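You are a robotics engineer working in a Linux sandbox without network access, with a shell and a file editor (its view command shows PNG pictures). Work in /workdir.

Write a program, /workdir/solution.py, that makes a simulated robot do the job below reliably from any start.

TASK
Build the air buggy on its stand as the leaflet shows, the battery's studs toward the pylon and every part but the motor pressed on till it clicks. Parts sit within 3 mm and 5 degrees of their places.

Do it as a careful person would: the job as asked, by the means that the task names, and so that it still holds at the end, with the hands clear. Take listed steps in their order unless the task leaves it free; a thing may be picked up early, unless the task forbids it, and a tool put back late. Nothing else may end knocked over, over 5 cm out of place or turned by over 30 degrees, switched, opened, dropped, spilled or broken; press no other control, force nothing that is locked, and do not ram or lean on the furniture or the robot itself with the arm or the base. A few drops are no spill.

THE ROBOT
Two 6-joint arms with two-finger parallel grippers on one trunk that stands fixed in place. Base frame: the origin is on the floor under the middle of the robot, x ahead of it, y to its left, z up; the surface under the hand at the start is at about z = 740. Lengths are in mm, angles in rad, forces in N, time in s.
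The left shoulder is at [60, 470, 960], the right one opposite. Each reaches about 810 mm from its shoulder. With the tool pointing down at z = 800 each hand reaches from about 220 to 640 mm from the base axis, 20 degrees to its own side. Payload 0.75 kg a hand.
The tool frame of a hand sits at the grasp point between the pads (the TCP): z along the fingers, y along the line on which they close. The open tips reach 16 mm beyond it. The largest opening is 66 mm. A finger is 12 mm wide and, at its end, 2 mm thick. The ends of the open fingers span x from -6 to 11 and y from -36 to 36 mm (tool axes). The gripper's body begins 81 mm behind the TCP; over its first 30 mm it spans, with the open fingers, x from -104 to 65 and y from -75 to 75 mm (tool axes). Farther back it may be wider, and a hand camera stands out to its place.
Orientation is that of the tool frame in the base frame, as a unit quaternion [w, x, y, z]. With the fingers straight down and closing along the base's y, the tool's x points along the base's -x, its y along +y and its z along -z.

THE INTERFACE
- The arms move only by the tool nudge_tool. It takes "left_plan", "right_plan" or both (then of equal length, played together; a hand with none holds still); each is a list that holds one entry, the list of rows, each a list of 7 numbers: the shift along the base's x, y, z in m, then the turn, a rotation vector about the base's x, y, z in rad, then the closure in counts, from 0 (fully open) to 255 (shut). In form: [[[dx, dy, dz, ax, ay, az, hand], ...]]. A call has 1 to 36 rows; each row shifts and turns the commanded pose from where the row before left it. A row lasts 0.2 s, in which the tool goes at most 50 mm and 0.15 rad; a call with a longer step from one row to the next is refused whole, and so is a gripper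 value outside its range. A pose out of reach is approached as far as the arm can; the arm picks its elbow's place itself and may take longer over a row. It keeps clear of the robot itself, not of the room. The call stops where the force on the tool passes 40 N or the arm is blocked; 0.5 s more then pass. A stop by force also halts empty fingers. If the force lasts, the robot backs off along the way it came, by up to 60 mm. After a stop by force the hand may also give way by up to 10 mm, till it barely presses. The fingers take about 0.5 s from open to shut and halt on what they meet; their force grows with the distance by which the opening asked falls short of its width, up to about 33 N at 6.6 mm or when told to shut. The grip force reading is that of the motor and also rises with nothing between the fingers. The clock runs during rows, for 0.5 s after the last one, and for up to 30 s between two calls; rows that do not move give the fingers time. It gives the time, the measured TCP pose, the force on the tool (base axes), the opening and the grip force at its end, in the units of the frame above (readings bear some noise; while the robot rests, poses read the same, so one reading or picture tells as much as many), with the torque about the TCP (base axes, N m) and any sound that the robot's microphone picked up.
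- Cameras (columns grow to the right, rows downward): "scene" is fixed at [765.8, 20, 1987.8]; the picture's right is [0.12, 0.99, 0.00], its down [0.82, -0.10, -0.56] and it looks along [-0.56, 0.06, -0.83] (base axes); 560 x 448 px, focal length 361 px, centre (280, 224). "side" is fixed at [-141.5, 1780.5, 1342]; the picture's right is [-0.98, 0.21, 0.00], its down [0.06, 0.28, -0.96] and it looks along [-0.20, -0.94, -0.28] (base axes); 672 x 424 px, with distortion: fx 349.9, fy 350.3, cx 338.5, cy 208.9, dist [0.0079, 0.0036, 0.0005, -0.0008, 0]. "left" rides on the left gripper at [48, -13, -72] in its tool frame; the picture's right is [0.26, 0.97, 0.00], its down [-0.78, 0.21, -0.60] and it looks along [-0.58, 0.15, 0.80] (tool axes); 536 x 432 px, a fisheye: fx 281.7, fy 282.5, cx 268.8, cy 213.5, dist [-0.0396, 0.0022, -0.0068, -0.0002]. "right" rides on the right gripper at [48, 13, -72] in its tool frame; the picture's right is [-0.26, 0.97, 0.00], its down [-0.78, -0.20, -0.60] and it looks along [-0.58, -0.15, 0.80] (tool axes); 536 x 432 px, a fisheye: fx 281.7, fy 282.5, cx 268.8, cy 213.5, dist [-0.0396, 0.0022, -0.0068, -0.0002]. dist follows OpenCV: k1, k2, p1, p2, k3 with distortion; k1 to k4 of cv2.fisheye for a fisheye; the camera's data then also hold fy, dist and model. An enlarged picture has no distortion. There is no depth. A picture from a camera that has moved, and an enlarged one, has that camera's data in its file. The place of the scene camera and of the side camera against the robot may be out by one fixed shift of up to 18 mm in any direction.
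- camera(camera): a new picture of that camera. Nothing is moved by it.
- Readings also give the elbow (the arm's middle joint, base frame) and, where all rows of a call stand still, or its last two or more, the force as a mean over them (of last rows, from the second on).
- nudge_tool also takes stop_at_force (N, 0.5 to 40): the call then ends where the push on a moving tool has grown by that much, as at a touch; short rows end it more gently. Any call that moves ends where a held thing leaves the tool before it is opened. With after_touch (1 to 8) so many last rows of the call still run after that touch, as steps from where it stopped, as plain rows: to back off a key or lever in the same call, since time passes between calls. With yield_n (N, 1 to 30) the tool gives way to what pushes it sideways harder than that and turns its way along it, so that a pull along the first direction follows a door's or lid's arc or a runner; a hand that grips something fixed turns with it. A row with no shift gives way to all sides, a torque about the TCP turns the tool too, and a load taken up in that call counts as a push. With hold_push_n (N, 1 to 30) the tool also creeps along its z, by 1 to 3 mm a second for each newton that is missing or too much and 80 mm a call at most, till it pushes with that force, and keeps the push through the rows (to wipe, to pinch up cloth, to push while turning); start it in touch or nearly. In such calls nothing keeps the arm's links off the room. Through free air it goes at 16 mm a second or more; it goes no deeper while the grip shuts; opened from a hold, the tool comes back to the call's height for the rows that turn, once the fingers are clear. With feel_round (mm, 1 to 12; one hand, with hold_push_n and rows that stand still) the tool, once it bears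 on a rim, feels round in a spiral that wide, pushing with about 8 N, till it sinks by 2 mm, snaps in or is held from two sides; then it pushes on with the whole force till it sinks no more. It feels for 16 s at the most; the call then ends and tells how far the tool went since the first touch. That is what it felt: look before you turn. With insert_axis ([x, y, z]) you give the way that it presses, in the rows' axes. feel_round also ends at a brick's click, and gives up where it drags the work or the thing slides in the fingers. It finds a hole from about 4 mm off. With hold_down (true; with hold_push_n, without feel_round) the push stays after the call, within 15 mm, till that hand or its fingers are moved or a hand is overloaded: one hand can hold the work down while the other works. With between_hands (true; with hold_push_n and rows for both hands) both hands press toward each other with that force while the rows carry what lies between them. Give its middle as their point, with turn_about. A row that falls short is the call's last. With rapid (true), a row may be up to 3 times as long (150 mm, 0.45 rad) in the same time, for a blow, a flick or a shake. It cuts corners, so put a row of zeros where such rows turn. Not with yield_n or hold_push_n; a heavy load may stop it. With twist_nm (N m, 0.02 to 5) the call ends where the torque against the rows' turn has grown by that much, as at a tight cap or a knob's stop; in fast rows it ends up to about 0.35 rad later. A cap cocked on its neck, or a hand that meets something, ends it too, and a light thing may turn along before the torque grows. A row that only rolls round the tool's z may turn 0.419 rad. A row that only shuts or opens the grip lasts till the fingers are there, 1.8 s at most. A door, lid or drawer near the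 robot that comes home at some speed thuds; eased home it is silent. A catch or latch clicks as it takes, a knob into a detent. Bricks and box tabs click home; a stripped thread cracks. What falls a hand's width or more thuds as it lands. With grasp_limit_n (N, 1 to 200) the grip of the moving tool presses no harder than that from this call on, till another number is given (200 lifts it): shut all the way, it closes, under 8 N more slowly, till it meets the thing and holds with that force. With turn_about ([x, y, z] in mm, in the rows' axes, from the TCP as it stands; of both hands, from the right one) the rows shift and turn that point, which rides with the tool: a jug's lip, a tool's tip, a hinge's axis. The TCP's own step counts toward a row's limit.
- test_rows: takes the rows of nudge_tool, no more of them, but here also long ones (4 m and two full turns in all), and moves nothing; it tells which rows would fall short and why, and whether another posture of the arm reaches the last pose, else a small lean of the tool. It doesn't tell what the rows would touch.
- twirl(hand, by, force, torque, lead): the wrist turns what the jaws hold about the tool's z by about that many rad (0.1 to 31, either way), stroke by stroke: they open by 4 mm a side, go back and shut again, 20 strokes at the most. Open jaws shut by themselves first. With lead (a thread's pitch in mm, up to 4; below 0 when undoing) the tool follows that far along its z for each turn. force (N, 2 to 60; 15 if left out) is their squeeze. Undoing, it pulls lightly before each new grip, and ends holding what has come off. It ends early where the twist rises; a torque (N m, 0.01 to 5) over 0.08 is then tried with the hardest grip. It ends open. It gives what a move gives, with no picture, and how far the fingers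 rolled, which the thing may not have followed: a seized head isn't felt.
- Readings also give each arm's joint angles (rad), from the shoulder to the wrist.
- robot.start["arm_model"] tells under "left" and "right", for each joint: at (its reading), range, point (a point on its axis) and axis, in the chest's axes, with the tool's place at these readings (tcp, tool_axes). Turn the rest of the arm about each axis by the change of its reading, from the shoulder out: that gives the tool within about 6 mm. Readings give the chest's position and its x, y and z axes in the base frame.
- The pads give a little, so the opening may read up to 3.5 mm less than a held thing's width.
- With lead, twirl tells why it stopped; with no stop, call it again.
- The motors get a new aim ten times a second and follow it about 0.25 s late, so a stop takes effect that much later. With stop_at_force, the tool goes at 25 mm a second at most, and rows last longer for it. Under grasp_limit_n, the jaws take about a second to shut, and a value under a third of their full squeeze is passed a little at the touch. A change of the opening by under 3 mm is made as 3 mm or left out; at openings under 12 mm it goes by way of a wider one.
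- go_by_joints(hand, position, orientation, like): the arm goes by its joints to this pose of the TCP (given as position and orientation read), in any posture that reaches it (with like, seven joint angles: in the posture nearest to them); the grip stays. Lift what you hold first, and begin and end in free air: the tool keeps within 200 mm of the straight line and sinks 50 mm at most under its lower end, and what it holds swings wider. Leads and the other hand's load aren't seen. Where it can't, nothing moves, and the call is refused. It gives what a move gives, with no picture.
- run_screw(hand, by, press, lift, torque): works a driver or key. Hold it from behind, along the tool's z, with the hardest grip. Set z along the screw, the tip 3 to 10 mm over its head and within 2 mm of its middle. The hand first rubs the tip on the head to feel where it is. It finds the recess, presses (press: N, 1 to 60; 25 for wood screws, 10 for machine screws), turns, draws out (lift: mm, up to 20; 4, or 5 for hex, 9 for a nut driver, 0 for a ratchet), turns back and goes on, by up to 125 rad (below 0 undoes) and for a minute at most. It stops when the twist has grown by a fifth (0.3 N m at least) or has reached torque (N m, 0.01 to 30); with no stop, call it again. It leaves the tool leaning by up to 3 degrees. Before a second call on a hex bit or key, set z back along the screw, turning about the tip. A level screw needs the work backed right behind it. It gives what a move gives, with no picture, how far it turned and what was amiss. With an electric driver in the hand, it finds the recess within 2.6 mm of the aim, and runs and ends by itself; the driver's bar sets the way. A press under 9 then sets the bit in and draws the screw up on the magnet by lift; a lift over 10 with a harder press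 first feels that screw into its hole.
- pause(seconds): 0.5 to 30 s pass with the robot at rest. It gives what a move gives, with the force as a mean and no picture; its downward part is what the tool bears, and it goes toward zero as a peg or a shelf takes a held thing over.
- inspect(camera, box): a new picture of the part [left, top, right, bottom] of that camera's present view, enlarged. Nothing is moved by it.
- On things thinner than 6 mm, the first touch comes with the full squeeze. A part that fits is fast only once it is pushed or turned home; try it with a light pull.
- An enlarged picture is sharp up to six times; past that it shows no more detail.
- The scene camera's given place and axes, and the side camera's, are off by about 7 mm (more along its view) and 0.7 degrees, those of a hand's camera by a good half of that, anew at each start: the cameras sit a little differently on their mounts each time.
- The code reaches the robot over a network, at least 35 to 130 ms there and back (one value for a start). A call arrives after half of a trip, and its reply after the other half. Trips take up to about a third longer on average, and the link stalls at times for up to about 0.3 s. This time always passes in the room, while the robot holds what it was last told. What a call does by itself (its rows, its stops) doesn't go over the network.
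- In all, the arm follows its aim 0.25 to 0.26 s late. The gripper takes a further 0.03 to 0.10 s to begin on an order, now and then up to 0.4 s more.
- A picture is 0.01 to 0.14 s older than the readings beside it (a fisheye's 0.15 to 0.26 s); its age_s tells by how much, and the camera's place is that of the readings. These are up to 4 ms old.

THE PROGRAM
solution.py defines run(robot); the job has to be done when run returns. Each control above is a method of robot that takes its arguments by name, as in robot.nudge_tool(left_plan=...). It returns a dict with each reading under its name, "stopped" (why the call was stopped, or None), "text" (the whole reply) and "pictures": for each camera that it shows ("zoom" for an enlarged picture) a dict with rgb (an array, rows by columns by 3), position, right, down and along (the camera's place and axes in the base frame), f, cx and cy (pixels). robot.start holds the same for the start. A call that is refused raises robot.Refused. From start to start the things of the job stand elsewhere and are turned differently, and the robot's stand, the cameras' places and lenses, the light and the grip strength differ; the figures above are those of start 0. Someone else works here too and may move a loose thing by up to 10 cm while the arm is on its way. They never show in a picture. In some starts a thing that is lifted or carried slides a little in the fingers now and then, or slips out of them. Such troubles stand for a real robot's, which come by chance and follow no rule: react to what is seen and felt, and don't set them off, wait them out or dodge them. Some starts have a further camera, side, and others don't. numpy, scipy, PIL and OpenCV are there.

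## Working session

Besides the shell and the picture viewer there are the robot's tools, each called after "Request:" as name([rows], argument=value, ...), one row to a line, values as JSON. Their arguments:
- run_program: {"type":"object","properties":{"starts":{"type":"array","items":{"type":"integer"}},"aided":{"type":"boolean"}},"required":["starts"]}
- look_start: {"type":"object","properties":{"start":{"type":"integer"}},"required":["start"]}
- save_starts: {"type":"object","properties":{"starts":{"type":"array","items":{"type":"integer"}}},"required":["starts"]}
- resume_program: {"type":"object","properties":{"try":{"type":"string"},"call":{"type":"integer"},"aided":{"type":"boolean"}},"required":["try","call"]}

Start 0 reads:
time_s: 0.0
left_position: [270.8, 101.1, 1075.8]
left_orientation: [-0.003, 0.002, 1.0, 0.007]
left_force: [-0.3, -0.8, -0.8]
left_torque: [0.04, -0.04, 0.02]
left_grip_width: 65.9
left_grasp_force: 0.0
left_joint angles: [1.051, 0.246, 0.0, 1.196, 0.0, 1.717, 1.047]
left_elbow: [125.1, 357.0, 1236.9]
right_position: [322.0, -143.3, 1036.0]
right_orientation: [-0.005, -0.002, 1.0, -0.005]
right_force: [0.3, 0.2, -0.4]
right_torque: [0.02, -0.02, 0.01]
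right_grip_width: 65.9
right_grasp_force: 0.0
right_joint angles: [0.894, 0.215, 0.0, 1.372, 0.002, 1.571, 0.89]
right_elbow: [136.0, -374.9, 1241.1]
chest position: [-0.0, 0.2, 960.0]
chest axes: [[1.0, 0.0, 0.0], [0.0, 1.0, 0.0], [0.0, 0.0, 1.0]]
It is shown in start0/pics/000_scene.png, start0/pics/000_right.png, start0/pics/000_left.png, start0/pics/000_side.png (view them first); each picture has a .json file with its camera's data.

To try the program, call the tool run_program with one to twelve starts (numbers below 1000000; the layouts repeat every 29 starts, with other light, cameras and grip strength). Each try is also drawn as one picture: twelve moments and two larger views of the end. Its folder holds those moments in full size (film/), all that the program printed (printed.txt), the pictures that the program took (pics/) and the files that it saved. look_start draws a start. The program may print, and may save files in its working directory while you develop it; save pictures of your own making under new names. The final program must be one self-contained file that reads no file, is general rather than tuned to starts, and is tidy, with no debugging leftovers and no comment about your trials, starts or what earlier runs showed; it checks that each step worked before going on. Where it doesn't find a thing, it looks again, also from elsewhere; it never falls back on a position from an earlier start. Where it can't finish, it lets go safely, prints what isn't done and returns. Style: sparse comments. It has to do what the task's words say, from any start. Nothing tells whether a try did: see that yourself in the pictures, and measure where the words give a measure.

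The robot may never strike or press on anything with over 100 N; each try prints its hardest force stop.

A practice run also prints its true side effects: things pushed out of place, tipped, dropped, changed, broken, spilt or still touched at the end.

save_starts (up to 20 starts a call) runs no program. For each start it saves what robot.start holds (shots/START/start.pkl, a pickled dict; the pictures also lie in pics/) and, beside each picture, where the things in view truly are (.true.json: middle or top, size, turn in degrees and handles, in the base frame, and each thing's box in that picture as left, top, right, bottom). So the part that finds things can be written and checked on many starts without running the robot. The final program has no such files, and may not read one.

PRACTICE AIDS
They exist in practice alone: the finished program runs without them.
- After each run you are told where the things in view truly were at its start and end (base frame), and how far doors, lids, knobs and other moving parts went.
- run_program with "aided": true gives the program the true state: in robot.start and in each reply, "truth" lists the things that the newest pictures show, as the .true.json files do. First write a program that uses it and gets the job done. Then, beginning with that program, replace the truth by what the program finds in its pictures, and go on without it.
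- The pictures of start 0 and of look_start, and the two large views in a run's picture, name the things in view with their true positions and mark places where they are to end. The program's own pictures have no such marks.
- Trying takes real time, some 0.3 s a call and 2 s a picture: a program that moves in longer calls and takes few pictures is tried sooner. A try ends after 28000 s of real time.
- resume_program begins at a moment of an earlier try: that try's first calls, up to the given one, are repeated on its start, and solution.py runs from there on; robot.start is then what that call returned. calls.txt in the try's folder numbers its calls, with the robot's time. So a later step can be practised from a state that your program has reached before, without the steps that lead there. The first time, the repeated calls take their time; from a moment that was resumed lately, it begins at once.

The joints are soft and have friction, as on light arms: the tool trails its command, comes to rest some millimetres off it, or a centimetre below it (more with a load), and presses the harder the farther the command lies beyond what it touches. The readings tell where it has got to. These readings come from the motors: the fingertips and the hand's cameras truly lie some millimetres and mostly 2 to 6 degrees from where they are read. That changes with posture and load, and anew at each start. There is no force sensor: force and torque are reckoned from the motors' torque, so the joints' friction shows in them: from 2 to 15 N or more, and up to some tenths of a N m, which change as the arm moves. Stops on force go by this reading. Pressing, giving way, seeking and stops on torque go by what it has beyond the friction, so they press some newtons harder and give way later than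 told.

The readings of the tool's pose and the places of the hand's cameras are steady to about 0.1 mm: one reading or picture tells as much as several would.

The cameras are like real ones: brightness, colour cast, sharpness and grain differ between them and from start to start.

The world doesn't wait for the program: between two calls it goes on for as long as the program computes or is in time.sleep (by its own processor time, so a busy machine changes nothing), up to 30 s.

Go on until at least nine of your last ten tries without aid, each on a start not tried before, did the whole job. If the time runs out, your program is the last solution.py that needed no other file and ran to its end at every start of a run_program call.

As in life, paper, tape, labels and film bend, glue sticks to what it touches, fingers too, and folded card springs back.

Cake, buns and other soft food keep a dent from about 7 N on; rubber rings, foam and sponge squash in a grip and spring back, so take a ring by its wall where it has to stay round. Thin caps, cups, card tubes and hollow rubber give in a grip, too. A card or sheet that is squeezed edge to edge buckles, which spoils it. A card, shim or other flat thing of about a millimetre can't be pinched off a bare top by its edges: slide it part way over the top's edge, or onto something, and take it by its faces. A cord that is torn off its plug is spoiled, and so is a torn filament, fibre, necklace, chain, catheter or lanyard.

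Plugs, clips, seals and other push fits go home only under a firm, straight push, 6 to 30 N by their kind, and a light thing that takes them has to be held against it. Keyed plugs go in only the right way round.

```bash
cd /workdir; ls -laR . | head -60; cat start0/pics/*.json; nproc; free -g; python3 -c "import numpy, scipy, cv2, PIL; print(numpy.__version__, scipy.__version__, cv2.__version__, PIL.__version__)"; python3 --version
```

```text
.:
total 16
drwxr-xr-x  4 agent agent 4096 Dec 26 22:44 .
drwxr-xr-x 22 root  root  4096 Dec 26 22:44 ..
drwxr-xr-x  2 agent agent 4096 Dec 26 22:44 pics
drwxr-xr-x  3 agent agent 4096 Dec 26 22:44 start0

./pics:
total 8
drwxr-xr-x 2 agent agent 4096 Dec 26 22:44 .
drwxr-xr-x 4 agent agent 4096 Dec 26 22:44 ..

./start0:
total 12
drwxr-xr-x 3 agent agent 4096 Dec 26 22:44 .
drwxr-xr-x 4 agent agent 4096 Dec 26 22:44 ..
drwxr-xr-x 2 agent agent 4096 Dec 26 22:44 pics

./start0/pics:
total 1440
drwxr-xr-x 2 agent agent   4096 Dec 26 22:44 .
drwxr-xr-x 3 agent agent   4096 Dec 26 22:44 ..
-rw-r--r-- 1 agent agent    271 Jan  1  1970 000_left.json
-rw-r--r-- 1 agent agent 342368 Jan  1  1970 000_left.png
-rw-r--r-- 1 agent agent    274 Jan  1  1970 000_right.json
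-rw-r--r-- 1 agent agent 293048 Jan  1  1970 000_right.png
-rw-r--r-- 1 agent agent    194 Jan  1  1970 000_scene.json
-rw-r--r-- 1 agent agent 408034 Jan  1  1970 000_scene.png
-rw-r--r-- 1 agent agent    275 Jan  1  1970 000_side.json
-rw-r--r-- 1 agent agent 401307 Jan  1  1970 000_side.png
{"position": [222.6, 87.6, 1148.6], "right": [-0.2555, 0.9667, 0.0163], "down": [0.78, 0.1961, 0.5942], "along": [0.5711, 0.1646, -0.8042], "f": 281.7, "cx": 268.8, "cy": 213.5, "fy": 282.5, "dist": [-0.0396, 0.0022, -0.0068, -0.0002], "model": "fisheye", "age_s": 0.192}{"position": [274.2, -130.1, 1108.8], "right": [0.25, 0.9682, -0.0123], "down": [0.7829, -0.1947, 0.591], "along": [0.5698, -0.1574, -0.8066], "f": 281.7, "cx": 268.8, "cy": 213.5, "fy": 282.5, "dist": [-0.0396, 0.0022, -0.0068, -0.0002], "model": "fisheye", "age_s": 0.168}{"position": [765.8, 20.0, 1987.8], "right": [0.1153, 0.9933, 0.0], "down": [0.8235, -0.0956, -0.5592], "along": [-0.5554, 0.0645, -0.8291], "f": 360.8, "cx": 280.0, "cy": 224.0, "age_s": 0.067}{"position": [-141.5, 1780.5, 1342.0], "right": [-0.978, 0.2087, 0.0], "down": [0.0594, 0.2786, -0.9586], "along": [-0.2001, -0.9375, -0.2848], "f": 349.9, "cx": 338.5, "cy": 208.9, "fy": 350.3, "dist": [0.0079, 0.0036, 0.0005, -0.0008, 0], "model": "radial", "age_s": 0.073}2
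               total        used        free      shared  buff/cache   available
Mem:               3           0           3           0           0           3
Swap:              0           0           0
2.3.5 1.16.1 4.12.0 12.3.0
Python 3.13.15
```

View /workdir/start0/pics/000_scene.png

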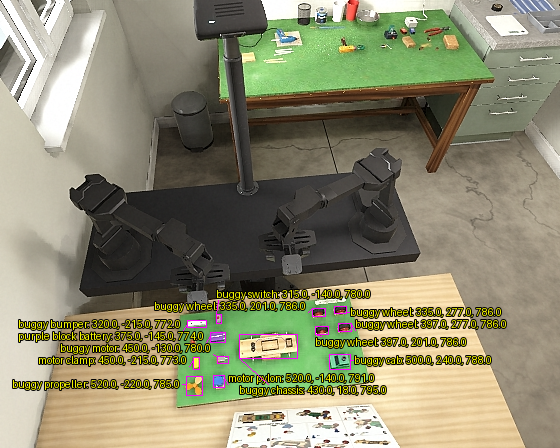

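View /workdir/start0/pics/000_right.png

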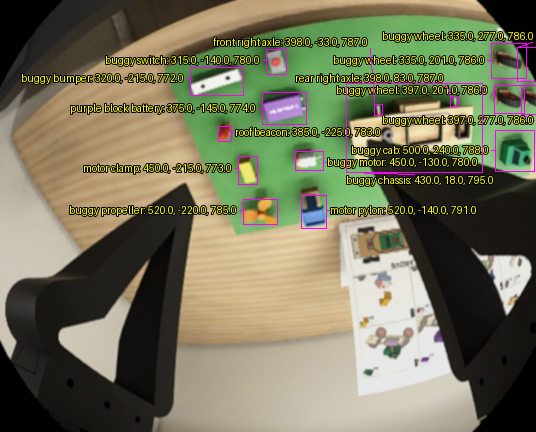

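View /workdir/start0/pics/000_left.png

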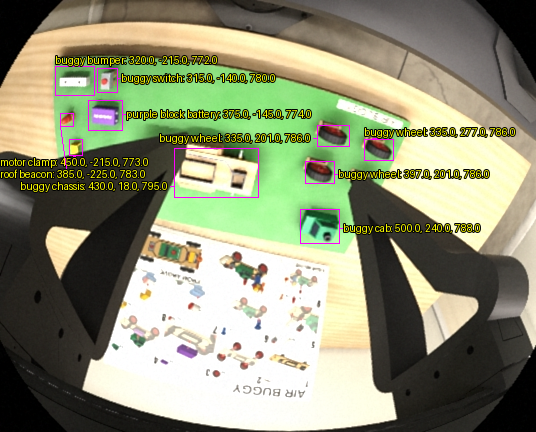

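View /workdir/start0/pics/000_side.png

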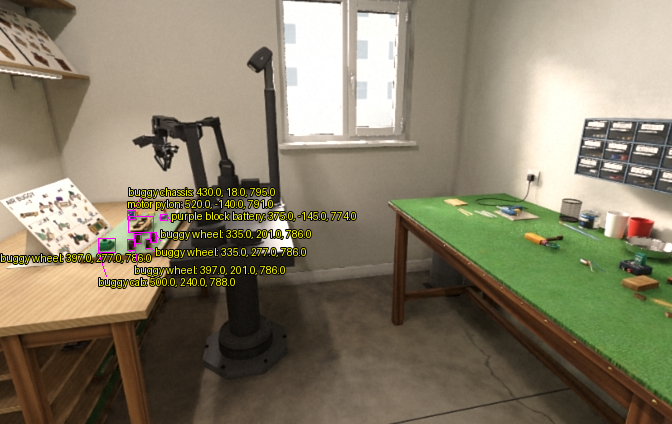

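Request:
save_starts(starts=[0,1,2,3,4,5,6,7,8,9,10,11,12,13,14,15,16,17,18,19])

```text
shots/0: start.pkl, pics/000_scene.true.json, pics/000_right.true.json, pics/000_left.true.json, pics/000_side.true.json
shots/1: start.pkl, pics/000_scene.true.json, pics/000_right.true.json, pics/000_left.true.json, pics/000_side.true.json
shots/2: start.pkl, pics/000_scene.true.json, pics/000_right.true.json, pics/000_left.true.json, pics/000_side.true.json
shots/3: start.pkl, pics/000_scene.true.json, pics/000_right.true.json, pics/000_left.true.json, pics/000_side.true.json
shots/4: start.pkl, pics/000_scene.true.json, pics/000_right.true.json, pics/000_left.true.json, pics/000_side.true.json
shots/5: start.pkl, pics/000_scene.true.json, pics/000_right.true.json, pics/000_left.true.json, pics/000_side.true.json
shots/6: start.pkl, pics/000_scene.true.json, pics/000_right.true.json, pics/000_left.true.json, pics/000_side.true.json
shots/7: start.pkl, pics/000_scene.true.json, pics/000_right.true.json, pics/000_left.true.json, pics/000_side.true.json
shots/8: start.pkl, pics/000_scene.true.json, pics/000_right.true.json, pics/000_left.true.json, pics/000_side.true.json
shots/9: start.pkl, pics/000_scene.true.json, pics/000_right.true.json, pics/000_left.true.json, pics/000_side.true.json
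shots/10: start.pkl, pics/000_scene.true.json, pics/000_right.true.json, pics/000_left.true.json, pics/000_side.true.json
shots/11: start.pkl, pics/000_scene.true.json, pics/000_right.true.json, pics/000_left.true.json, pics/000_side.true.json
shots/12: start.pkl, pics/000_scene.true.json, pics/000_right.true.json, pics/000_left.true.json, pics/000_side.true.json
shots/13: start.pkl, pics/000_scene.true.json, pics/000_right.true.json, pics/000_left.true.json, pics/000_side.true.json
shots/14: start.pkl, pics/000_scene.true.json, pics/000_right.true.json, pics/000_left.true.json, pics/000_side.true.json
shots/15: start.pkl, pics/000_scene.true.json, pics/000_right.true.json, pics/000_left.true.json, pics/000_side.true.json
shots/16: start.pkl, pics/000_scene.true.json, pics/000_right.true.json, pics/000_left.true.json, pics/000_side.true.json
shots/17: start.pkl, pics/000_scene.true.json, pics/000_right.true.json, pics/000_left.true.json, pics/000_side.true.json
shots/18: start.pkl, pics/000_scene.true.json, pics/000_right.true.json, pics/000_left.true.json, pics/000_side.true.json
shots/19: start.pkl, pics/000_scene.true.json, pics/000_right.true.json, pics/000_left.true.json, pics/000_side.true.json
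```

Request:
look_start(start=1)

```text
time_s: 0.0
left_position: [337.0, 103.8, 997.5]
left_orientation: [-0.005, 0.002, 1.0, 0.007]
left_force: [0.3, -0.2, 0.0]
left_torque: [-0.01, 0.03, 0.05]
left_grip_width: 66.0
left_grasp_force: 0.0
left_joint angles: [0.923, 0.368, 0.0, 1.274, 0.0, 1.517, 0.918]
left_elbow: [159.0, 340.1, 1218.8]
right_position: [314.6, -159.9, 1099.5]
right_orientation: [-0.004, -0.002, 1.0, -0.004]
right_force: [0.2, -0.2, 0.3]
right_torque: [-0.03, -0.01, 0.01]
right_grip_width: 66.0
right_grasp_force: 0.1
right_joint angles: [0.881, 0.166, 0.0, 1.225, 0.003, 1.761, 0.878]
right_elbow: [128.9, -386.0, 1245.9]
chest position: [-0.1, -0.2, 960.0]
chest axes: [[1.0, 0.0, 0.0], [0.0, 1.0, 0.0], [0.0, 0.0, 1.0]]
pictures: runs/002_start1/pics/000_scene.png, runs/002_start1/pics/000_right.png, runs/002_start1/pics/000_left.png, runs/002_start1/pics/000_side.png
```

```bash
cd /workdir; cat shots/0/pics/000_scene.true.json; echo; echo; cat shots/0/pics/000_right.true.json; python3 -c "
import pickle
s=pickle.load(open('shots/0/start.pkl','rb'))
for k,v in s.items():
    if k=='pictures':
        for c,p in v.items(): print(c,{a:(b if a!='rgb' else b.shape) for a,b in p.items()})
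    else: print(k,repr(v))
"
```

```text
{"time_s": 0.0, "things": [{"name": "buggy motor", "centre": [450.0, -130.0, 780.0], "size": [20.0, 15.0, 34.0], "yaw": 0.0, "tilt": 90, "foot_top_z": [773.0, 788.0], "box": [217, 356, 228, 363]}, {"name": "buggy wheel", "centre": [335.0, 277.0, 786.0], "size": [42.0, 42.0, 13.0], "yaw": -90.0, "tilt": 90, "foot_top_z": [763.0, 809.0], "box": [334, 306, 346, 313]}, {"name": "buggy wheel", "centre": [335.0, 201.0, 786.0], "size": [42.0, 42.0, 13.0], "yaw": -90.0, "tilt": 90, "foot_top_z": [763.0, 809.0], "box": [312, 308, 325, 316]}, {"name": "buggy wheel", "centre": [397.0, 277.0, 786.0], "size": [42.0, 42.0, 13.0], "yaw": -90.0, "tilt": 90, "foot_top_z": [763.0, 809.0], "box": [338, 323, 351, 331]}, {"name": "buggy wheel", "centre": [397.0, 201.0, 786.0], "size": [42.0, 42.0, 13.0], "yaw": -90.0, "tilt": 90, "foot_top_z": [763.0, 809.0], "box": [315, 326, 328, 334]}, {"name": "motor pylon", "centre": [520.0, -140.0, 791.0], "size": [31.0, 26.0, 53.0], "yaw": -90.0, "tilt": 0, "foot_top_z": [765.0, 818.0], "box": [213, 375, 224, 387]}, {"name": "motor clamp", "centre": [450.0, -215.0, 773.0], "size": [16.0, 31.0, 17.0], "yaw": -90.0, "tilt": 0, "foot_top_z": [765.0, 782.0], "box": [193, 357, 199, 369]}, {"name": "buggy propeller", "centre": [520.0, -220.0, 785.0], "size": [48.0, 53.0, 16.0], "yaw": -90.0, "tilt": 0, "foot_top_z": [777.0, 793.0], "box": [186, 376, 202, 395]}, {"name": "purple block battery", "centre": [375.0, -145.0, 774.0], "size": [48.0, 26.0, 17.0], "yaw": -90.0, "tilt": 0, "foot_top_z": [765.0, 782.0], "box": [210, 332, 225, 342]}, {"name": "buggy cab", "centre": [500.0, 240.0, 788.0], "size": [59.0, 37.0, 47.0], "yaw": -90.0, "tilt": 0, "foot_top_z": [765.0, 812.0], "box": [329, 354, 350, 369]}, {"name": "roof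 beacon", "centre": [385.0, -225.0, 783.0], "size": [14.0, 14.0, 32.0], "yaw": -90.0, "tilt": 0, "foot_top_z": [766.0, 799.0]}, {"name": "buggy switch", "centre": [315.0, -140.0, 780.0], "size": [16.0, 26.0, 27.0], "yaw": -90.0, "tilt": 0, "foot_top_z": [766.0, 793.0], "box": [216, 314, 221, 323]}, {"name": "buggy bumper", "centre": [320.0, -215.0, 772.0], "size": [14.0, 60.0, 14.0], "yaw": 0.0, "tilt": 0, "foot_top_z": [765.0, 779.0], "box": [187, 320, 206, 327]}, {"name": "front right axle", "centre": [398.0, -33.0, 787.0], "moves": "turns", "axis": [-1.0, 0.0, 0.0], "pivot": [402.0, -33.0, 787.0], "now": 0.0, "shut_open": [0.0, 360.0]}, {"name": "buggy chassis", "centre": [430.0, 18.0, 795.0], "size": [183.0, 56.0, 28.0], "yaw": -90.0, "tilt": 0, "foot_top_z": [781.0, 809.0], "box": [239, 334, 297, 358]}, {"name": "rear right axle", "centre": [398.0, 83.0, 787.0], "moves": "turns", "axis": [-1.0, 0.0, 0.0], "pivot": [402.0, 83.0, 787.0], "now": 0.0, "shut_open": [0.0, 360.0]}]}

{"time_s": 0.0, "things": [{"name": "buggy motor", "centre": [450.0, -130.0, 780.0], "size": [20.0, 15.0, 34.0], "yaw": 0.0, "tilt": 90, "foot_top_z": [773.0, 788.0], "box": [295, 151, 323, 170]}, {"name": "buggy wheel", "centre": [335.0, 277.0, 786.0], "size": [42.0, 42.0, 13.0], "yaw": -90.0, "tilt": 90, "foot_top_z": [763.0, 809.0], "box": [517, 47, 547, 81]}, {"name": "buggy wheel", "centre": [335.0, 201.0, 786.0], "size": [42.0, 42.0, 13.0], "yaw": -90.0, "tilt": 90, "foot_top_z": [763.0, 809.0], "box": [491, 43, 526, 78]}, {"name": "buggy wheel", "centre": [397.0, 277.0, 786.0], "size": [42.0, 42.0, 13.0], "yaw": -90.0, "tilt": 90, "foot_top_z": [763.0, 809.0], "box": [521, 85, 547, 114]}, {"name": "buggy wheel", "centre": [397.0, 201.0, 786.0], "size": [42.0, 42.0, 13.0], "yaw": -90.0,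 "tilt": 90, "foot_top_z": [763.0, 809.0], "box": [494, 85, 524, 113]}, {"name": "motor pylon", "centre": [520.0, -140.0, 791.0], "size": [31.0, 26.0, 53.0], "yaw": -90.0, "tilt": 0, "foot_top_z": [765.0, 818.0], "box": [301, 195, 326, 228]}, {"name": "motor clamp", "centre": [450.0, -215.0, 773.0], "size": [16.0, 31.0, 17.0], "yaw": -90.0, "tilt": 0, "foot_top_z": [765.0, 782.0], "box": [238, 156, 257, 184]}, {"name": "buggy propeller", "centre": [520.0, -220.0, 785.0], "size": [48.0, 53.0, 16.0], "yaw": -90.0, "tilt": 0, "foot_top_z": [777.0, 793.0], "box": [243, 199, 277, 224]}, {"name": "purple block battery", "centre": [375.0, -145.0, 774.0], "size": [48.0, 26.0, 17.0], "yaw": -90.0, "tilt": 0, "foot_top_z": [765.0, 782.0], "box": [262, 92, 306, 124]}, {"name": "buggy cab", "centre": [500.0, 240.0, 788.0], "size": [59.0, 37.0, 47.0], "yaw": -90.0, "tilt": 0, "foot_top_z": [765.0, 812.0], "box": [495, 130, 534, 171]}, {"name": "roof beacon", "centre": [385.0, -225.0, 783.0], "size": [14.0, 14.0, 32.0], "yaw": -90.0, "tilt": 0, "foot_top_z": [766.0, 799.0], "box": [218, 126, 231, 141]}, {"name": "buggy switch", "centre": [315.0, -140.0, 780.0], "size": [16.0, 26.0, 27.0], "yaw": -90.0, "tilt": 0, "foot_top_z": [766.0, 793.0], "box": [266, 49, 286, 74]}, {"name": "buggy bumper", "centre": [320.0, -215.0, 772.0], "size": [14.0, 60.0, 14.0], "yaw": 0.0, "tilt": 0, "foot_top_z": [765.0, 779.0], "box": [190, 67, 243, 95]}, {"name": "front right axle", "centre": [398.0, -33.0, 787.0], "moves": "turns", "axis": [-1.0, 0.0, 0.0], "pivot": [402.0, -33.0, 787.0], "now": 0.0, "shut_open": [0.0, 360.0], "box": [374, 104, 382, 115]}, {"name": "buggy chassis", "centre": [430.0, 18.0, 795.0], "size": [183.0, 56.0, 28.0], "yaw": -90.0, "tilt": 0, "foot_top_z": [781.0, 809.0], "box":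 [346, 83, 482, 172]}, {"name": "rear right axle", "centre": [398.0, 83.0, 787.0], "moves": "turns", "axis": [-1.0, 0.0, 0.0], "pivot": [402.0, 83.0, 787.0], "now": 0.0, "shut_open": [0.0, 360.0], "box": [450, 96, 458, 106]}]}stopped None
text 'time_s: 0.0\nleft_position: [270.8, 101.1, 1075.8]\nleft_orientation: [-0.003, 0.002, 1.0, 0.007]\nleft_force: [-0.3, -0.8, -0.8]\nleft_torque: [0.04, -0.04, 0.02]\nleft_grip_width: 65.9\nleft_grasp_force: 0.0\nleft_joint angles: [1.051, 0.246, 0.0, 1.196, 0.0, 1.717, 1.047]\nleft_elbow: [125.1, 357.0, 1236.9]\nright_position: [322.0, -143.3, 1036.0]\nright_orientation: [-0.005, -0.002, 1.0, -0.005]\nright_force: [0.3, 0.2, -0.4]\nright_torque: [0.02, -0.02, 0.01]\nright_grip_width: 65.9\nright_grasp_force: 0.0\nright_joint angles: [0.894, 0.215, 0.0, 1.372, 0.002, 1.571, 0.89]\nright_elbow: [136.0, -374.9, 1241.1]\nchest position: [-0.0, 0.2, 960.0]\nchest axes: [[1.0, 0.0, 0.0], [0.0, 1.0, 0.0], [0.0, 0.0, 1.0]]'
time_s 0.0
left_position [270.8, 101.1, 1075.8]
left_orientation [-0.003, 0.002, 1.0, 0.007]
left_force [-0.3, -0.8, -0.8]
left_torque [0.04, -0.04, 0.02]
left_grip_width 65.9
left_grasp_force 0.0
left_joint angles [1.051, 0.246, 0.0, 1.196, 0.0, 1.717, 1.047]
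left_elbow [125.1, 357.0, 1236.9]
right_position [322.0, -143.3, 1036.0]
right_orientation [-0.005, -0.002, 1.0, -0.005]
right_force [0.3, 0.2, -0.4]
right_torque [0.02, -0.02, 0.01]
right_grip_width 65.9
right_grasp_force 0.0
right_joint angles [0.894, 0.215, 0.0, 1.372, 0.002, 1.571, 0.89]
right_elbow [136.0, -374.9, 1241.1]
chest position [-0.0, 0.2, 960.0]
chest axes [[1.0, 0.0, 0.0], [0.0, 1.0, 0.0], [0.0, 0.0, 1.0]]
scene {'position': array([ 765.8,   20. , 1987.8]), 'right': array([0.1153, 0.9933, 0.    ]), 'down': array([ 0.8235, -0.0956, -0.5592]), 'along': array([-0.5554,  0.0645, -0.8291]), 'f': 360.8, 'cx': 280.0, 'cy': 224.0, 'age_s': 0.067, 'rgb': (448, 560, 3)}
right {'position': array([ 274.2, -130.1, 1108.8]), 'right': array([ 0.25  ,  0.9682, -0.0123]), 'down': array([ 0.7829, -0.1947,  0.591 ]), 'along': array([ 0.5698, -0.1574, -0.8066]), 'f': 281.7, 'cx': 268.8, 'cy': 213.5, 'fy': 282.5, 'dist': array([-0.0396,  0.0022, -0.0068, -0.0002]), 'model': 'fisheye', 'age_s': 0.168, 'rgb': (432, 536, 3)}
left {'position': array([ 222.6,   87.6, 1148.6]), 'right': array([-0.2555,  0.9667,  0.0163]), 'down': array([0.78  , 0.1961, 0.5942]), 'along': array([ 0.5711,  0.1646, -0.8042]), 'f': 281.7, 'cx': 268.8, 'cy': 213.5, 'fy': 282.5, 'dist': array([-0.0396,  0.0022, -0.0068, -0.0002]), 'model': 'fisheye', 'age_s': 0.192, 'rgb': (432, 536, 3)}
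side {'position': array([-141.5, 1780.5, 1342. ]), 'right': array([-0.978 ,  0.2087,  0.    ]), 'down': array([ 0.0594,  0.2786, -0.9586]), 'along': array([-0.2001, -0.9375, -0.2848]), 'f': 349.9, 'cx': 338.5, 'cy': 208.9, 'fy': 350.3, 'dist': array([ 0.0079,  0.0036,  0.0005, -0.0008,  0.    ]), 'model': 'radial', 'age_s': 0.073, 'rgb': (424, 672, 3)}
arm_model {'left': {'at': [1.05156, 0.24539, 0.0, 1.1952, 0.0, 1.71705, 1.04755], 'range': [[-3.05433, 3.05433], [-1.81514, 1.22173], [0.0, 0.0], [0.03491, 3.10669], [-3.05433, 3.05433], [-1.8326, 2.19911], [-3.05433, 3.05433]], 'point': [[60.0, 470.0, -48.0], [60.0, 470.0, 0.0], [60.0, 470.0, 0.0], [124.8, 356.6, 276.5], [223.2, 184.4, 302.5], [272.5, 98.3, 315.5], [271.6, 99.8, 210.8]], 'axis': [[0.0, 0.0, -1.0], [0.8682, 0.4963, 0.0], [0.0, 0.0, 0.0], [0.8682, 0.4963, 0.0], [-0.4921, 0.8608, -0.1298], [0.8682, 0.4963, 0.0], [0.008, -0.0139, 0.9999]], 'slides': [False, False, False, False, False, False, False], 'tcp': [270.9, 101.1, 115.8], 'tool_axes': [[-1.0, 0.0031, 0.0072], [0.0032, 0.9999, 0.0138], [-0.0072, 0.0139, -0.9999]]}, 'right': {'at': [0.89396, 0.2138, 0.0, 1.37253, 0.00122, 1.5708, 0.88977], 'range': [[-3.05433, 3.05433], [-1.81514, 1.22173], [0.0, 0.0], [0.03491, 3.10669], [-3.05433, 3.05433], [-1.8326, 2.19911], [-3.05433, 3.05433]], 'point': [[60.0, -470.0, -48.1], [60.0, -470.0, 0.0], [60.0, -470.0, 0.0], [136.3, -375.0, 280.5], [261.6, -219.1, 277.4], [324.2, -141.1, 275.8], [323.1, -142.3, 171.1]], 'axis': [[0.0, 0.0, 1.0], [-0.7796, 0.6263, 0.0], [0.0, 0.0, 0.0], [-0.7796, 0.6263, 0.0], [0.6262, 0.7795, -0.0156], [-0.7796, 0.6263, 0.0013], [-0.0108, -0.0114, -0.9999]], 'slides': [False, False, False, False, False, False, False], 'tcp': [322.1, -143.4, 76.1], 'tool_axes': [[-0.9999, -0.0034, 0.01], [-0.0035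, 0.9999, -0.0113], [-0.01, -0.0114, -0.9999]]}}
```

View /workdir/runs/002_start1/pics/000_scene.png

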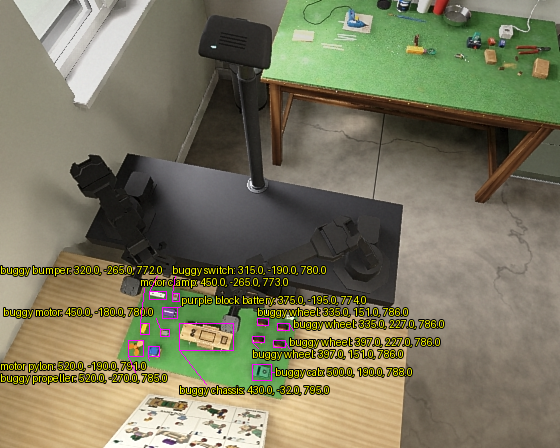

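Request:
save_starts(starts=[20,21,22,23,24,25,26,27,28,29,30,31])

```text
shots/20: start.pkl, pics/000_scene.true.json, pics/000_right.true.json, pics/000_left.true.json, pics/000_side.true.json
shots/21: start.pkl, pics/000_scene.true.json, pics/000_right.true.json, pics/000_left.true.json, pics/000_side.true.json
shots/22: start.pkl, pics/000_scene.true.json, pics/000_right.true.json, pics/000_left.true.json, pics/000_side.true.json
shots/23: start.pkl, pics/000_scene.true.json, pics/000_right.true.json, pics/000_left.true.json, pics/000_side.true.json
shots/24: start.pkl, pics/000_scene.true.json, pics/000_right.true.json, pics/000_left.true.json, pics/000_side.true.json
shots/25: start.pkl, pics/000_scene.true.json, pics/000_right.true.json, pics/000_left.true.json, pics/000_side.true.json
shots/26: start.pkl, pics/000_scene.true.json, pics/000_right.true.json, pics/000_left.true.json, pics/000_side.true.json
shots/27: start.pkl, pics/000_scene.true.json, pics/000_right.true.json, pics/000_left.true.json, pics/000_side.true.json
shots/28: start.pkl, pics/000_scene.true.json, pics/000_right.true.json, pics/000_left.true.json, pics/000_side.true.json
shots/29: start.pkl, pics/000_scene.true.json, pics/000_right.true.json, pics/000_left.true.json, pics/000_side.true.json
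shots/30: start.pkl, pics/000_scene.true.json, pics/000_right.true.json, pics/000_left.true.json, pics/000_side.true.json
shots/31: start.pkl, pics/000_scene.true.json, pics/000_right.true.json, pics/000_left.true.json, pics/000_side.true.json
```

```bash
cd /workdir; cat > tab.py <<'E'
import json,glob,pickle
for s in range(32):
    T={}
    for f in glob.glob(f'shots/{s}/pics/*.true.json'):
        for t in json.load(open(f))['things']:
            T[(t['name'],tuple(t['centre']))]=t
    st=pickle.load(open(f'shots/{s}/start.pkl','rb'))
    print('START',s,list(st['pictures']),st['left_position'],st['right_position'],st['pictures']['scene']['position'])
    print('   ',' | '.join(f"{k[0].replace('buggy ','')[:12]} {[int(x) for x in k[1]]} {t.get('yaw','')}" for k,t in sorted(T.items()) if 'axle' not in k[0]))
E
python3 tab.py
```

```text
START 0 ['scene', 'right', 'left', 'side'] [270.8, 101.1, 1075.8] [322.0, -143.3, 1036.0] [ 765.8   20.  1987.8]
    bumper [320, -215, 772] 0.0 | cab [500, 240, 788] -90.0 | chassis [430, 18, 795] -90.0 | motor [450, -130, 780] 0.0 | propeller [520, -220, 785] -90.0 | switch [315, -140, 780] -90.0 | wheel [335, 201, 786] -90.0 | wheel [335, 277, 786] -90.0 | wheel [397, 201, 786] -90.0 | wheel [397, 277, 786] -90.0 | motor clamp [450, -215, 773] -90.0 | motor pylon [520, -140, 791] -90.0 | purple block [375, -145, 774] -90.0 | roof beacon [385, -225, 783] -90.0
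START 1 ['scene', 'right', 'left', 'side'] [337.0, 103.8, 997.5] [314.6, -159.9, 1099.5] [ 617.6  286.5 2179.8]
    bumper [320, -265, 772] 0.0 | cab [500, 190, 788] -90.0 | chassis [430, -32, 795] -90.0 | motor [450, -180, 780] 0.0 | propeller [520, -270, 785] -90.0 | switch [315, -190, 780] -90.0 | wheel [335, 151, 786] -90.0 | wheel [335, 227, 786] -90.0 | wheel [397, 151, 786] -90.0 | wheel [397, 227, 786] -90.0 | motor clamp [450, -265, 773] -90.0 | motor pylon [520, -190, 791] -90.0 | purple block [375, -195, 774] -90.0 | roof beacon [385, -275, 783] -90.0
START 2 ['scene', 'right', 'left', 'side'] [348.7, 48.4, 997.2] [372.6, -286.7, 1086.7] [ 650.5  304.9 2171.5]
    air board [425, -125, 768] -90.0 | bumper [320, -365, 772] 0.0 | cab [500, 90, 788] -90.0 | chassis [430, -132, 795] -90.0 | motor [450, -280, 780] 0.0 | propeller [520, -370, 785] -90.0 | switch [315, -290, 780] -90.0 | wheel [335, 51, 786] -90.0 | wheel [335, 127, 786] -90.0 | wheel [397, 51, 786] -90.0 | wheel [397, 127, 786] -90.0 | motor clamp [450, -365, 773] -90.0 | motor pylon [520, -290, 791] -90.0 | purple block [375, -295, 774] -90.0 | roof beacon [385, -375, 783] -90.0
START 3 ['scene', 'right', 'left', 'side'] [327.1, 131.9, 997.9] [311.9, -166.0, 1081.4] [ 692.7 -252.  2033.8]
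    air board [475, 25, 768] -90.0 | bumper [370, -215, 772] 0.0 | cab [550, 240, 788] -90.0 | chassis [480, 18, 795] -90.0 | motor [500, -130, 780] 0.0 | propeller [570, -220, 785] -90.0 | switch [365, -140, 780] -90.0 | wheel [385, 201, 786] -90.0 | wheel [385, 277, 786] -90.0 | wheel [447, 201, 786] -90.0 | wheel [447, 277, 786] -90.0 | motor clamp [500, -215, 773] -90.0 | motor pylon [570, -140, 791] -90.0 | purple block [425, -145, 774] -90.0 | roof beacon [435, -225, 783] -90.0
START 4 ['scene', 'right', 'left', 'side'] [345.4, 235.2, 1082.8] [326.6, -131.7, 1020.0] [ 752.4 1422.5 1310.2]
    bumper [320, -165, 772] 0.0 | cab [500, 290, 788] -90.0 | chassis [430, 69, 795] -90.0 | motor [450, -80, 780] 0.0 | propeller [520, -170, 785] -90.0 | switch [315, -90, 780] -90.0 | wheel [335, 251, 786] -90.0 | wheel [335, 327, 786] -90.0 | wheel [397, 251, 786] -90.0 | wheel [397, 327, 786] -90.0 | motor clamp [450, -165, 773] -90.0 | motor pylon [520, -90, 791] -90.0 | purple block [375, -95, 774] -90.0 | roof beacon [385, -175, 783] -90.0
START 5 ['scene', 'right', 'left', 'side'] [352.1, 7.5, 995.9] [424.0, -358.0, 1046.0] [ 770.   389.  1996.5]
    bumper [320, -365, 772] 0.0 | cab [500, 90, 788] -90.0 | chassis [430, -132, 795] -90.0 | motor [450, -280, 780] 0.0 | propeller [520, -370, 785] -90.0 | switch [315, -290, 780] -90.0 | wheel [335, 51, 786] -90.0 | wheel [335, 127, 786] -90.0 | wheel [397, 51, 786] -90.0 | wheel [397, 127, 786] -90.0 | motor clamp [450, -365, 773] -90.0 | motor pylon [520, -290, 791] -90.0 | purple block [375, -295, 774] -90.0 | roof beacon [385, -375, 783] -90.0
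START 6 ['scene', 'right', 'left', 'side'] [282.9, 57.7, 1077.3] [439.7, -342.1, 1039.8] [ 708.5  472.3 2064. ]
    bumper [320, -315, 772] 0.0 | cab [500, 140, 788] -90.0 | motor [450, -230, 780] 0.0 | propeller [520, -320, 785] -90.0 | switch [315, -240, 780] -90.0 | wheel [335, 101, 786] -90.0 | wheel [335, 177, 786] -90.0 | wheel [397, 101, 786] -90.0 | wheel [397, 177, 786] -90.0 | motor clamp [450, -315, 773] -90.0 | motor pylon [520, -240, 791] -90.0 | purple block [375, -245, 774] -90.0 | roof beacon [385, -325, 783] -90.0
START 7 ['scene', 'right', 'left', 'side'] [327.6, 132.3, 998.5] [319.2, -150.5, 1054.8] [ 801.9  642.2 1971.2]
    bumper [320, -215, 772] 0.0 | cab [500, 240, 788] -90.0 | chassis [430, 18, 795] -90.0 | motor [450, -130, 780] 0.0 | propeller [520, -220, 785] -90.0 | switch [315, -140, 780] -90.0 | wheel [335, 201, 786] -90.0 | wheel [335, 277, 786] -90.0 | wheel [397, 201, 786] -90.0 | wheel [397, 277, 786] -90.0 | motor clamp [450, -215, 773] -90.0 | motor pylon [520, -140, 791] -90.0 | purple block [375, -145, 774] -90.0 | roof beacon [385, -225, 783] -90.0
START 8 ['scene', 'right', 'left', 'side'] [345.8, 64.8, 996.7] [430.6, -408.9, 1089.0] [ 879.9  679.6 1907. ]
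    air board [525, -125, 768] -90.0 | bumper [420, -365, 772] 0.0 | cab [600, 90, 788] -90.0 | chassis [530, -132, 795] -90.0 | motor [550, -280, 780] 0.0 | propeller [620, -370, 785] -90.0 | switch [415, -290, 780] -90.0 | wheel [435, 51, 786] -90.0 | wheel [435, 127, 786] -90.0 | wheel [497, 51, 786] -90.0 | wheel [497, 127, 786] -90.0 | motor clamp [550, -365, 773] -90.0 | motor pylon [620, -290, 791] -90.0 | purple block [475, -295, 774] -90.0 | roof beacon [485, -375, 783] -90.0
START 9 ['scene', 'right', 'left', 'side'] [320.7, 148.2, 1034.7] [326.6, -132.1, 998.3] [ 710.9 -247.7 1886.6]
    bumper [320, -215, 772] 0.0 | cab [500, 240, 788] -90.0 | chassis [430, 19, 795] -90.0 | motor [450, -130, 780] 0.0 | propeller [520, -220, 785] -90.0 | switch [315, -140, 780] -90.0 | wheel [335, 201, 786] -90.0 | wheel [335, 277, 786] -90.0 | wheel [397, 201, 786] -90.0 | wheel [397, 277, 786] -90.0 | motor clamp [450, -215, 773] -90.0 | motor pylon [520, -140, 791] -90.0 | purple block [375, -145, 774] -90.0 | roof beacon [385, -225, 783] -90.0
START 10 ['scene', 'right', 'left', 'side'] [345.2, 72.6, 997.7] [354.1, -221.4, 1032.2] [-1336.3  -587.7  1692.1]
    bumper [320, -265, 772] 0.0 | cab [500, 190, 788] -90.0 | chassis [430, -32, 795] -90.0 | motor [450, -180, 780] 0.0 | propeller [520, -270, 785] -90.0 | switch [315, -190, 780] -90.0 | wheel [335, 151, 786] -90.0 | wheel [335, 227, 786] -90.0 | wheel [397, 151, 786] -90.0 | wheel [397, 227, 786] -90.0 | motor clamp [450, -265, 773] -90.0 | motor pylon [520, -190, 791] -90.0 | purple block [375, -195, 774] -90.0 | roof beacon [385, -275, 783] -90.0
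START 11 ['scene', 'right', 'left', 'side'] [274.3, 90.2, 1072.6] [359.0, -212.4, 1033.0] [ 783.   520.6 2000.8]
    bumper [320, -265, 772] 0.0 | cab [500, 190, 788] -90.0 | chassis [430, -32, 795] -90.0 | motor [450, -180, 780] 0.0 | propeller [520, -270, 785] -90.0 | switch [315, -190, 780] -90.0 | wheel [335, 151, 786] -90.0 | wheel [335, 227, 786] -90.0 | wheel [397, 151, 786] -90.0 | wheel [397, 227, 786] -90.0 | motor clamp [450, -265, 773] -90.0 | motor pylon [520, -190, 791] -90.0 | purple block [375, -195, 774] -90.0 | roof beacon [385, -275, 783] -90.0
START 12 ['scene', 'right', 'left', 'side'] [270.4, 101.3, 1067.8] [320.1, -148.4, 1033.0] [ 734.8 1239.4 1556. ]
    bumper [320, -215, 772] 0.0 | cab [500, 240, 788] -90.0 | chassis [430, 18, 795] -90.0 | motor [450, -130, 780] 0.0 | propeller [520, -220, 785] -90.0 | switch [315, -140, 780] -90.0 | wheel [335, 201, 786] -90.0 | wheel [335, 277, 786] -90.0 | wheel [397, 201, 786] -90.0 | wheel [397, 277, 786] -90.0 | motor clamp [450, -215, 773] -90.0 | motor pylon [520, -140, 791] -90.0 | purple block [375, -145, 774] -90.0 | roof beacon [385, -225, 783] -90.0
START 13 ['scene', 'right', 'left', 'side'] [346.0, 65.4, 996.7] [352.1, -298.2, 1113.8] [ 650.1 -476.9 1966.6]
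    air board [425, -75, 768] -90.0 | bumper [320, -315, 772] 0.0 | cab [500, 140, 788] -90.0 | chassis [430, -82, 795] -90.0 | motor [450, -230, 780] 0.0 | propeller [520, -320, 785] -90.0 | switch [315, -240, 780] -90.0 | wheel [335, 101, 786] -90.0 | wheel [335, 177, 786] -90.0 | wheel [397, 101, 786] -90.0 | wheel [397, 177, 786] -90.0 | motor clamp [450, -315, 773] -90.0 | motor pylon [520, -240, 791] -90.0 | purple block [375, -245, 774] -90.0 | roof beacon [385, -325, 783] -90.0
START 14 ['scene', 'right', 'left', 'side'] [264.4, 115.8, 1081.4] [325.9, -135.3, 1056.0] [ 741.1  508.5 2018.7]
    bumper [320, -165, 772] 0.0 | cab [500, 290, 788] -90.0 | chassis [430, 68, 795] -90.0 | motor [450, -80, 780] 0.0 | propeller [520, -170, 785] -90.0 | switch [315, -90, 780] -90.0 | wheel [335, 251, 786] -90.0 | wheel [335, 327, 786] -90.0 | wheel [397, 251, 786] -90.0 | wheel [397, 327, 786] -90.0 | motor clamp [450, -165, 773] -90.0 | motor pylon [520, -90, 791] -90.0 | purple block [375, -95, 774] -90.0 | roof beacon [385, -175, 783] -90.0
START 15 ['scene', 'right', 'left', 'side'] [405.4, 202.6, 998.3] [341.5, -86.9, 1035.3] [-908.  -578.4 2002.1]
    bumper [320, -165, 772] 0.0 | cab [500, 290, 788] -90.0 | chassis [430, 68, 795] -90.0 | motor [450, -80, 780] 0.0 | propeller [520, -170, 785] -90.0 | switch [315, -90, 780] -90.0 | wheel [335, 251, 786] -90.0 | wheel [335, 327, 786] -90.0 | wheel [397, 251, 786] -90.0 | wheel [397, 327, 786] -90.0 | motor clamp [450, -165, 773] -90.0 | motor pylon [520, -90, 791] -90.0 | purple block [375, -95, 774] -90.0 | roof beacon [385, -175, 783] -90.0
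START 16 ['scene', 'right', 'left', 'side'] [285.1, 41.1, 1058.6] [351.5, -224.6, 1080.1] [ 557.1  540.9 2222. ]
    air board [425, -75, 768] -90.0 | bumper [320, -315, 772] 0.0 | cab [500, 140, 788] -90.0 | chassis [430, -82, 795] -90.0 | motor [450, -230, 780] 0.0 | propeller [520, -320, 785] -90.0 | switch [315, -240, 780] -90.0 | wheel [335, 101, 786] -90.0 | wheel [335, 177, 786] -90.0 | wheel [397, 101, 786] -90.0 | wheel [397, 177, 786] -90.0 | motor clamp [450, -315, 773] -90.0 | motor pylon [520, -240, 791] -90.0 | purple block [375, -245, 774] -90.0 | roof beacon [385, -325, 783] -90.0
START 17 ['scene', 'right', 'left', 'side'] [349.0, 42.2, 996.5] [331.8, -254.2, 1082.0] [ 702.3  487.5 2096.7]
    air board [475, -125, 768] -90.0 | bumper [370, -365, 772] 0.0 | cab [550, 90, 788] -90.0 | chassis [480, -131, 795] -90.0 | motor [500, -280, 780] 0.0 | propeller [570, -370, 785] -90.0 | switch [365, -290, 780] -90.0 | wheel [385, 51, 786] -90.0 | wheel [385, 127, 786] -90.0 | wheel [447, 51, 786] -90.0 | wheel [447, 127, 786] -90.0 | motor clamp [500, -365, 773] -90.0 | motor pylon [570, -290, 791] -90.0 | purple block [425, -295, 774] -90.0 | roof beacon [435, -375, 783] -90.0
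START 18 ['scene', 'right', 'left', 'side'] [286.6, 33.5, 1074.6] [457.6, -373.3, 1023.0] [ 841.7  712.1 1922.9]
    bumper [370, -365, 772] 0.0 | cab [550, 90, 788] -90.0 | chassis [480, -132, 795] -90.0 | motor [500, -280, 780] 0.0 | propeller [570, -370, 785] -90.0 | switch [365, -290, 780] -90.0 | wheel [385, 51, 786] -90.0 | wheel [385, 127, 786] -90.0 | wheel [447, 51, 786] -90.0 | wheel [447, 127, 786] -90.0 | motor clamp [500, -365, 773] -90.0 | motor pylon [570, -290, 791] -90.0 | purple block [425, -295, 774] -90.0 | roof beacon [435, -375, 783] -90.0
START 19 ['scene', 'right', 'left', 'side'] [346.8, 63.0, 1036.5] [326.9, -260.1, 1126.0] [-1080.   1651.3  1907.7]
    bumper [320, -315, 772] 0.0 | cab [500, 140, 788] -90.0 | chassis [430, -82, 795] -90.0 | motor [450, -230, 780] 0.0 | propeller [520, -320, 785] -90.0 | switch [315, -240, 780] -90.0 | wheel [335, 101, 786] -90.0 | wheel [335, 177, 786] -90.0 | wheel [397, 101, 786] -90.0 | wheel [397, 177, 786] -90.0 | motor clamp [450, -315, 773] -90.0 | motor pylon [520, -240, 791] -90.0 | purple block [375, -245, 774] -90.0 | roof beacon [385, -325, 783] -90.0
START 20 ['scene', 'right', 'left', 'side'] [338.2, 99.6, 997.4] [297.8, -190.2, 1107.5] [ 399.3 1332.4 1825.3]
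    air board [475, -25, 768] -90.0 | bumper [370, -265, 772] 0.0 | cab [550, 190, 788] -90.0 | chassis [480, -31, 795] -90.0 | motor [500, -180, 780] 0.0 | propeller [570, -270, 785] -90.0 | switch [365, -190, 780] -90.0 | wheel [385, 151, 786] -90.0 | wheel [385, 227, 786] -90.0 | wheel [447, 151, 786] -90.0 | wheel [447, 227, 786] -90.0 | motor clamp [500, -265, 773] -90.0 | motor pylon [570, -190, 791] -90.0 | purple block [425, -195, 774] -90.0 | roof beacon [435, -275, 783] -90.0
START 21 ['scene', 'right', 'left', 'side'] [276.4, 84.7, 1063.5] [367.4, -196.8, 998.5] [ 630.4 1469.  1398.3]
    bumper [320, -215, 772] 0.0 | cab [500, 240, 788] -90.0 | chassis [430, 18, 795] -90.0 | motor [450, -130, 780] 0.0 | propeller [520, -220, 785] -90.0 | switch [315, -140, 780] -90.0 | wheel [335, 201, 786] -90.0 | wheel [335, 277, 786] -90.0 | wheel [397, 201, 786] -90.0 | wheel [397, 277, 786] -90.0 | motor clamp [450, -215, 773] -90.0 | motor pylon [520, -140, 791] -90.0 | purple block [375, -145, 774] -90.0 | roof beacon [385, -225, 783] -90.0
START 22 ['scene', 'right', 'left', 'side'] [311.4, 167.6, 1101.0] [379.0, -173.7, 998.3] [ 796.5  338.9 2022.6]
    air board [425, 25, 768] -90.0 | bumper [320, -215, 772] 0.0 | cab [500, 240, 788] -90.0 | chassis [430, 19, 795] -90.0 | motor [450, -130, 780] 0.0 | propeller [520, -220, 785] -90.0 | switch [315, -140, 780] -90.0 | wheel [335, 201, 786] -90.0 | wheel [335, 277, 786] -90.0 | wheel [397, 201, 786] -90.0 | wheel [397, 277, 786] -90.0 | motor clamp [450, -215, 773] -90.0 | motor pylon [520, -140, 791] -90.0 | purple block [375, -145, 774] -90.0 | roof beacon [385, -225, 783] -90.0
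START 23 ['scene', 'right', 'left', 'side'] [287.3, 27.6, 1063.4] [333.7, -251.4, 1060.4] [ 809.4  276.8 2021. ]
    air board [425, -75, 768] -90.0 | bumper [320, -315, 772] 0.0 | cab [500, 140, 788] -90.0 | chassis [430, -81, 795] -90.0 | motor [450, -230, 780] 0.0 | propeller [520, -320, 785] -90.0 | switch [315, -240, 780] -90.0 | wheel [335, 101, 786] -90.0 | wheel [335, 177, 786] -90.0 | wheel [397, 101, 786] -90.0 | wheel [397, 177, 786] -90.0 | motor clamp [450, -315, 773] -90.0 | motor pylon [520, -240, 791] -90.0 | purple block [375, -245, 774] -90.0 | roof beacon [385, -325, 783] -90.0
START 24 ['scene', 'right', 'left', 'side'] [347.6, 232.0, 1076.1] [333.4, -114.0, 997.9] [ 875.2 1169.1 1570.9]
    bumper [320, -165, 772] 0.0 | cab [500, 290, 788] -90.0 | chassis [430, 68, 795] -90.0 | motor [450, -80, 780] 0.0 | propeller [520, -170, 785] -90.0 | switch [315, -90, 780] -90.0 | wheel [335, 251, 786] -90.0 | wheel [335, 327, 786] -90.0 | wheel [397, 251, 786] -90.0 | wheel [397, 327, 786] -90.0 | motor clamp [450, -165, 773] -90.0 | motor pylon [520, -90, 791] -90.0 | purple block [375, -95, 774] -90.0 | roof beacon [385, -175, 783] -90.0
START 25 ['scene', 'right', 'left', 'side'] [325.8, 136.8, 998.5] [273.5, -90.9, 1059.9] [ 582.2 -299.4 2052.8]
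    air board [475, 25, 768] -90.0 | bumper [370, -215, 772] 0.0 | cab [550, 240, 788] -90.0 | chassis [480, 19, 795] -90.0 | motor [500, -130, 780] 0.0 | propeller [570, -220, 785] -90.0 | switch [365, -140, 780] -90.0 | wheel [385, 201, 786] -90.0 | wheel [385, 277, 786] -90.0 | wheel [447, 201, 786] -90.0 | wheel [447, 277, 786] -90.0 | motor clamp [500, -215, 773] -90.0 | motor pylon [570, -140, 791] -90.0 | purple block [425, -145, 774] -90.0 | roof beacon [435, -225, 783] -90.0
START 26 ['scene', 'right', 'left', 'side'] [345.5, 68.0, 996.7] [353.6, -222.7, 1056.7] [ 894.2 1163.1 2061.6]
    bumper [320, -315, 772] 0.0 | cab [500, 140, 788] -90.0 | chassis [430, -82, 795] -90.0 | motor [450, -230, 780] 0.0 | propeller [520, -320, 785] -90.0 | switch [315, -240, 780] -90.0 | wheel [335, 101, 786] -90.0 | wheel [335, 177, 786] -90.0 | wheel [397, 101, 786] -90.0 | wheel [397, 177, 786] -90.0 | motor clamp [450, -315, 773] -90.0 | motor pylon [520, -240, 791] -90.0 | purple block [375, -245, 774] -90.0 | roof beacon [385, -325, 783] -90.0
START 27 ['scene', 'right', 'left', 'side'] [281.6, 62.5, 1046.5] [312.3, -165.5, 1040.2] [ 604.6 1442.4 1398.7]
    air board [425, -25, 768] -90.0 | bumper [320, -265, 772] 0.0 | cab [500, 190, 788] -90.0 | chassis [430, -32, 795] -90.0 | motor [450, -180, 780] 0.0 | propeller [520, -270, 785] -90.0 | switch [315, -190, 780] -90.0 | wheel [335, 151, 786] -90.0 | wheel [335, 227, 786] -90.0 | wheel [397, 151, 786] -90.0 | wheel [397, 227, 786] -90.0 | motor clamp [450, -265, 773] -90.0 | motor pylon [520, -190, 791] -90.0 | purple block [375, -195, 774] -90.0 | roof beacon [385, -275, 783] -90.0
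START 28 ['scene', 'right', 'left', 'side'] [350.4, 39.3, 1023.4] [391.7, -412.1, 1082.5] [ 802.   381.9 2007.9]
    air board [425, -125, 768] -90.0 | bumper [320, -365, 772] 0.0 | cab [500, 90, 788] -90.0 | chassis [430, -132, 795] -90.0 | motor [450, -280, 780] 0.0 | propeller [520, -370, 785] -90.0 | switch [315, -290, 780] -90.0 | wheel [335, 51, 786] -90.0 | wheel [335, 127, 786] -90.0 | wheel [397, 51, 786] -90.0 | wheel [397, 127, 786] -90.0 | motor clamp [450, -365, 773] -90.0 | motor pylon [520, -290, 791] -90.0 | purple block [375, -295, 774] -90.0 | roof beacon [385, -375, 783] -90.0
START 29 ['scene', 'right', 'left', 'side'] [335.7, 107.8, 997.6] [332.2, -117.7, 998.0] [ 607.  1158.  1833.5]
    bumper [320, -215, 772] 0.0 | cab [500, 240, 788] -90.0 | chassis [430, 18, 795] -90.0 | motor [450, -130, 780] 0.0 | propeller [520, -220, 785] -90.0 | switch [315, -140, 780] -90.0 | wheel [335, 201, 786] -90.0 | wheel [335, 277, 786] -90.0 | wheel [397, 201, 786] -90.0 | wheel [397, 277, 786] -90.0 | motor clamp [450, -215, 773] -90.0 | motor pylon [520, -140, 791] -90.0 | purple block [375, -145, 774] -90.0 | roof beacon [385, -225, 783] -90.0
START 30 ['scene', 'right', 'left', 'side'] [283.9, 52.4, 1065.0] [396.5, -253.5, 1032.5] [ 747.6 1348.8 1231.2]
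    bumper [320, -265, 772] 0.0 | cab [500, 190, 788] -90.0 | chassis [430, -32, 795] -90.0 | motor [450, -180, 780] 0.0 | propeller [520, -270, 785] -90.0 | switch [315, -190, 780] -90.0 | wheel [335, 151, 786] -90.0 | wheel [335, 227, 786] -90.0 | wheel [397, 151, 786] -90.0 | wheel [397, 227, 786] -90.0 | motor clamp [450, -265, 773] -90.0 | motor pylon [520, -190, 791] -90.0 | purple block [375, -195, 774] -90.0 | roof beacon [385, -275, 783] -90.0
START 31 ['scene', 'right', 'left', 'side'] [351.8, 10.2, 996.5] [366.3, -286.5, 1055.3] [ 796.5  941.1 1731. ]
    air board [425, -125, 768] -90.0 | bumper [320, -365, 772] 0.0 | cab [500, 90, 788] -90.0 | chassis [430, -132, 795] -90.0 | motor [450, -280, 780] 0.0 | propeller [520, -370, 785] -90.0 | switch [315, -290, 780] -90.0 | wheel [335, 51, 786] -90.0 | wheel [335, 127, 786] -90.0 | wheel [397, 51, 786] -90.0 | wheel [397, 127, 786] -90.0 | motor clamp [450, -365, 773] -90.0 | motor pylon [520, -290, 791] -90.0 | purple block [375, -295, 774] -90.0 | roof beacon [385, -375, 783] -90.0
```

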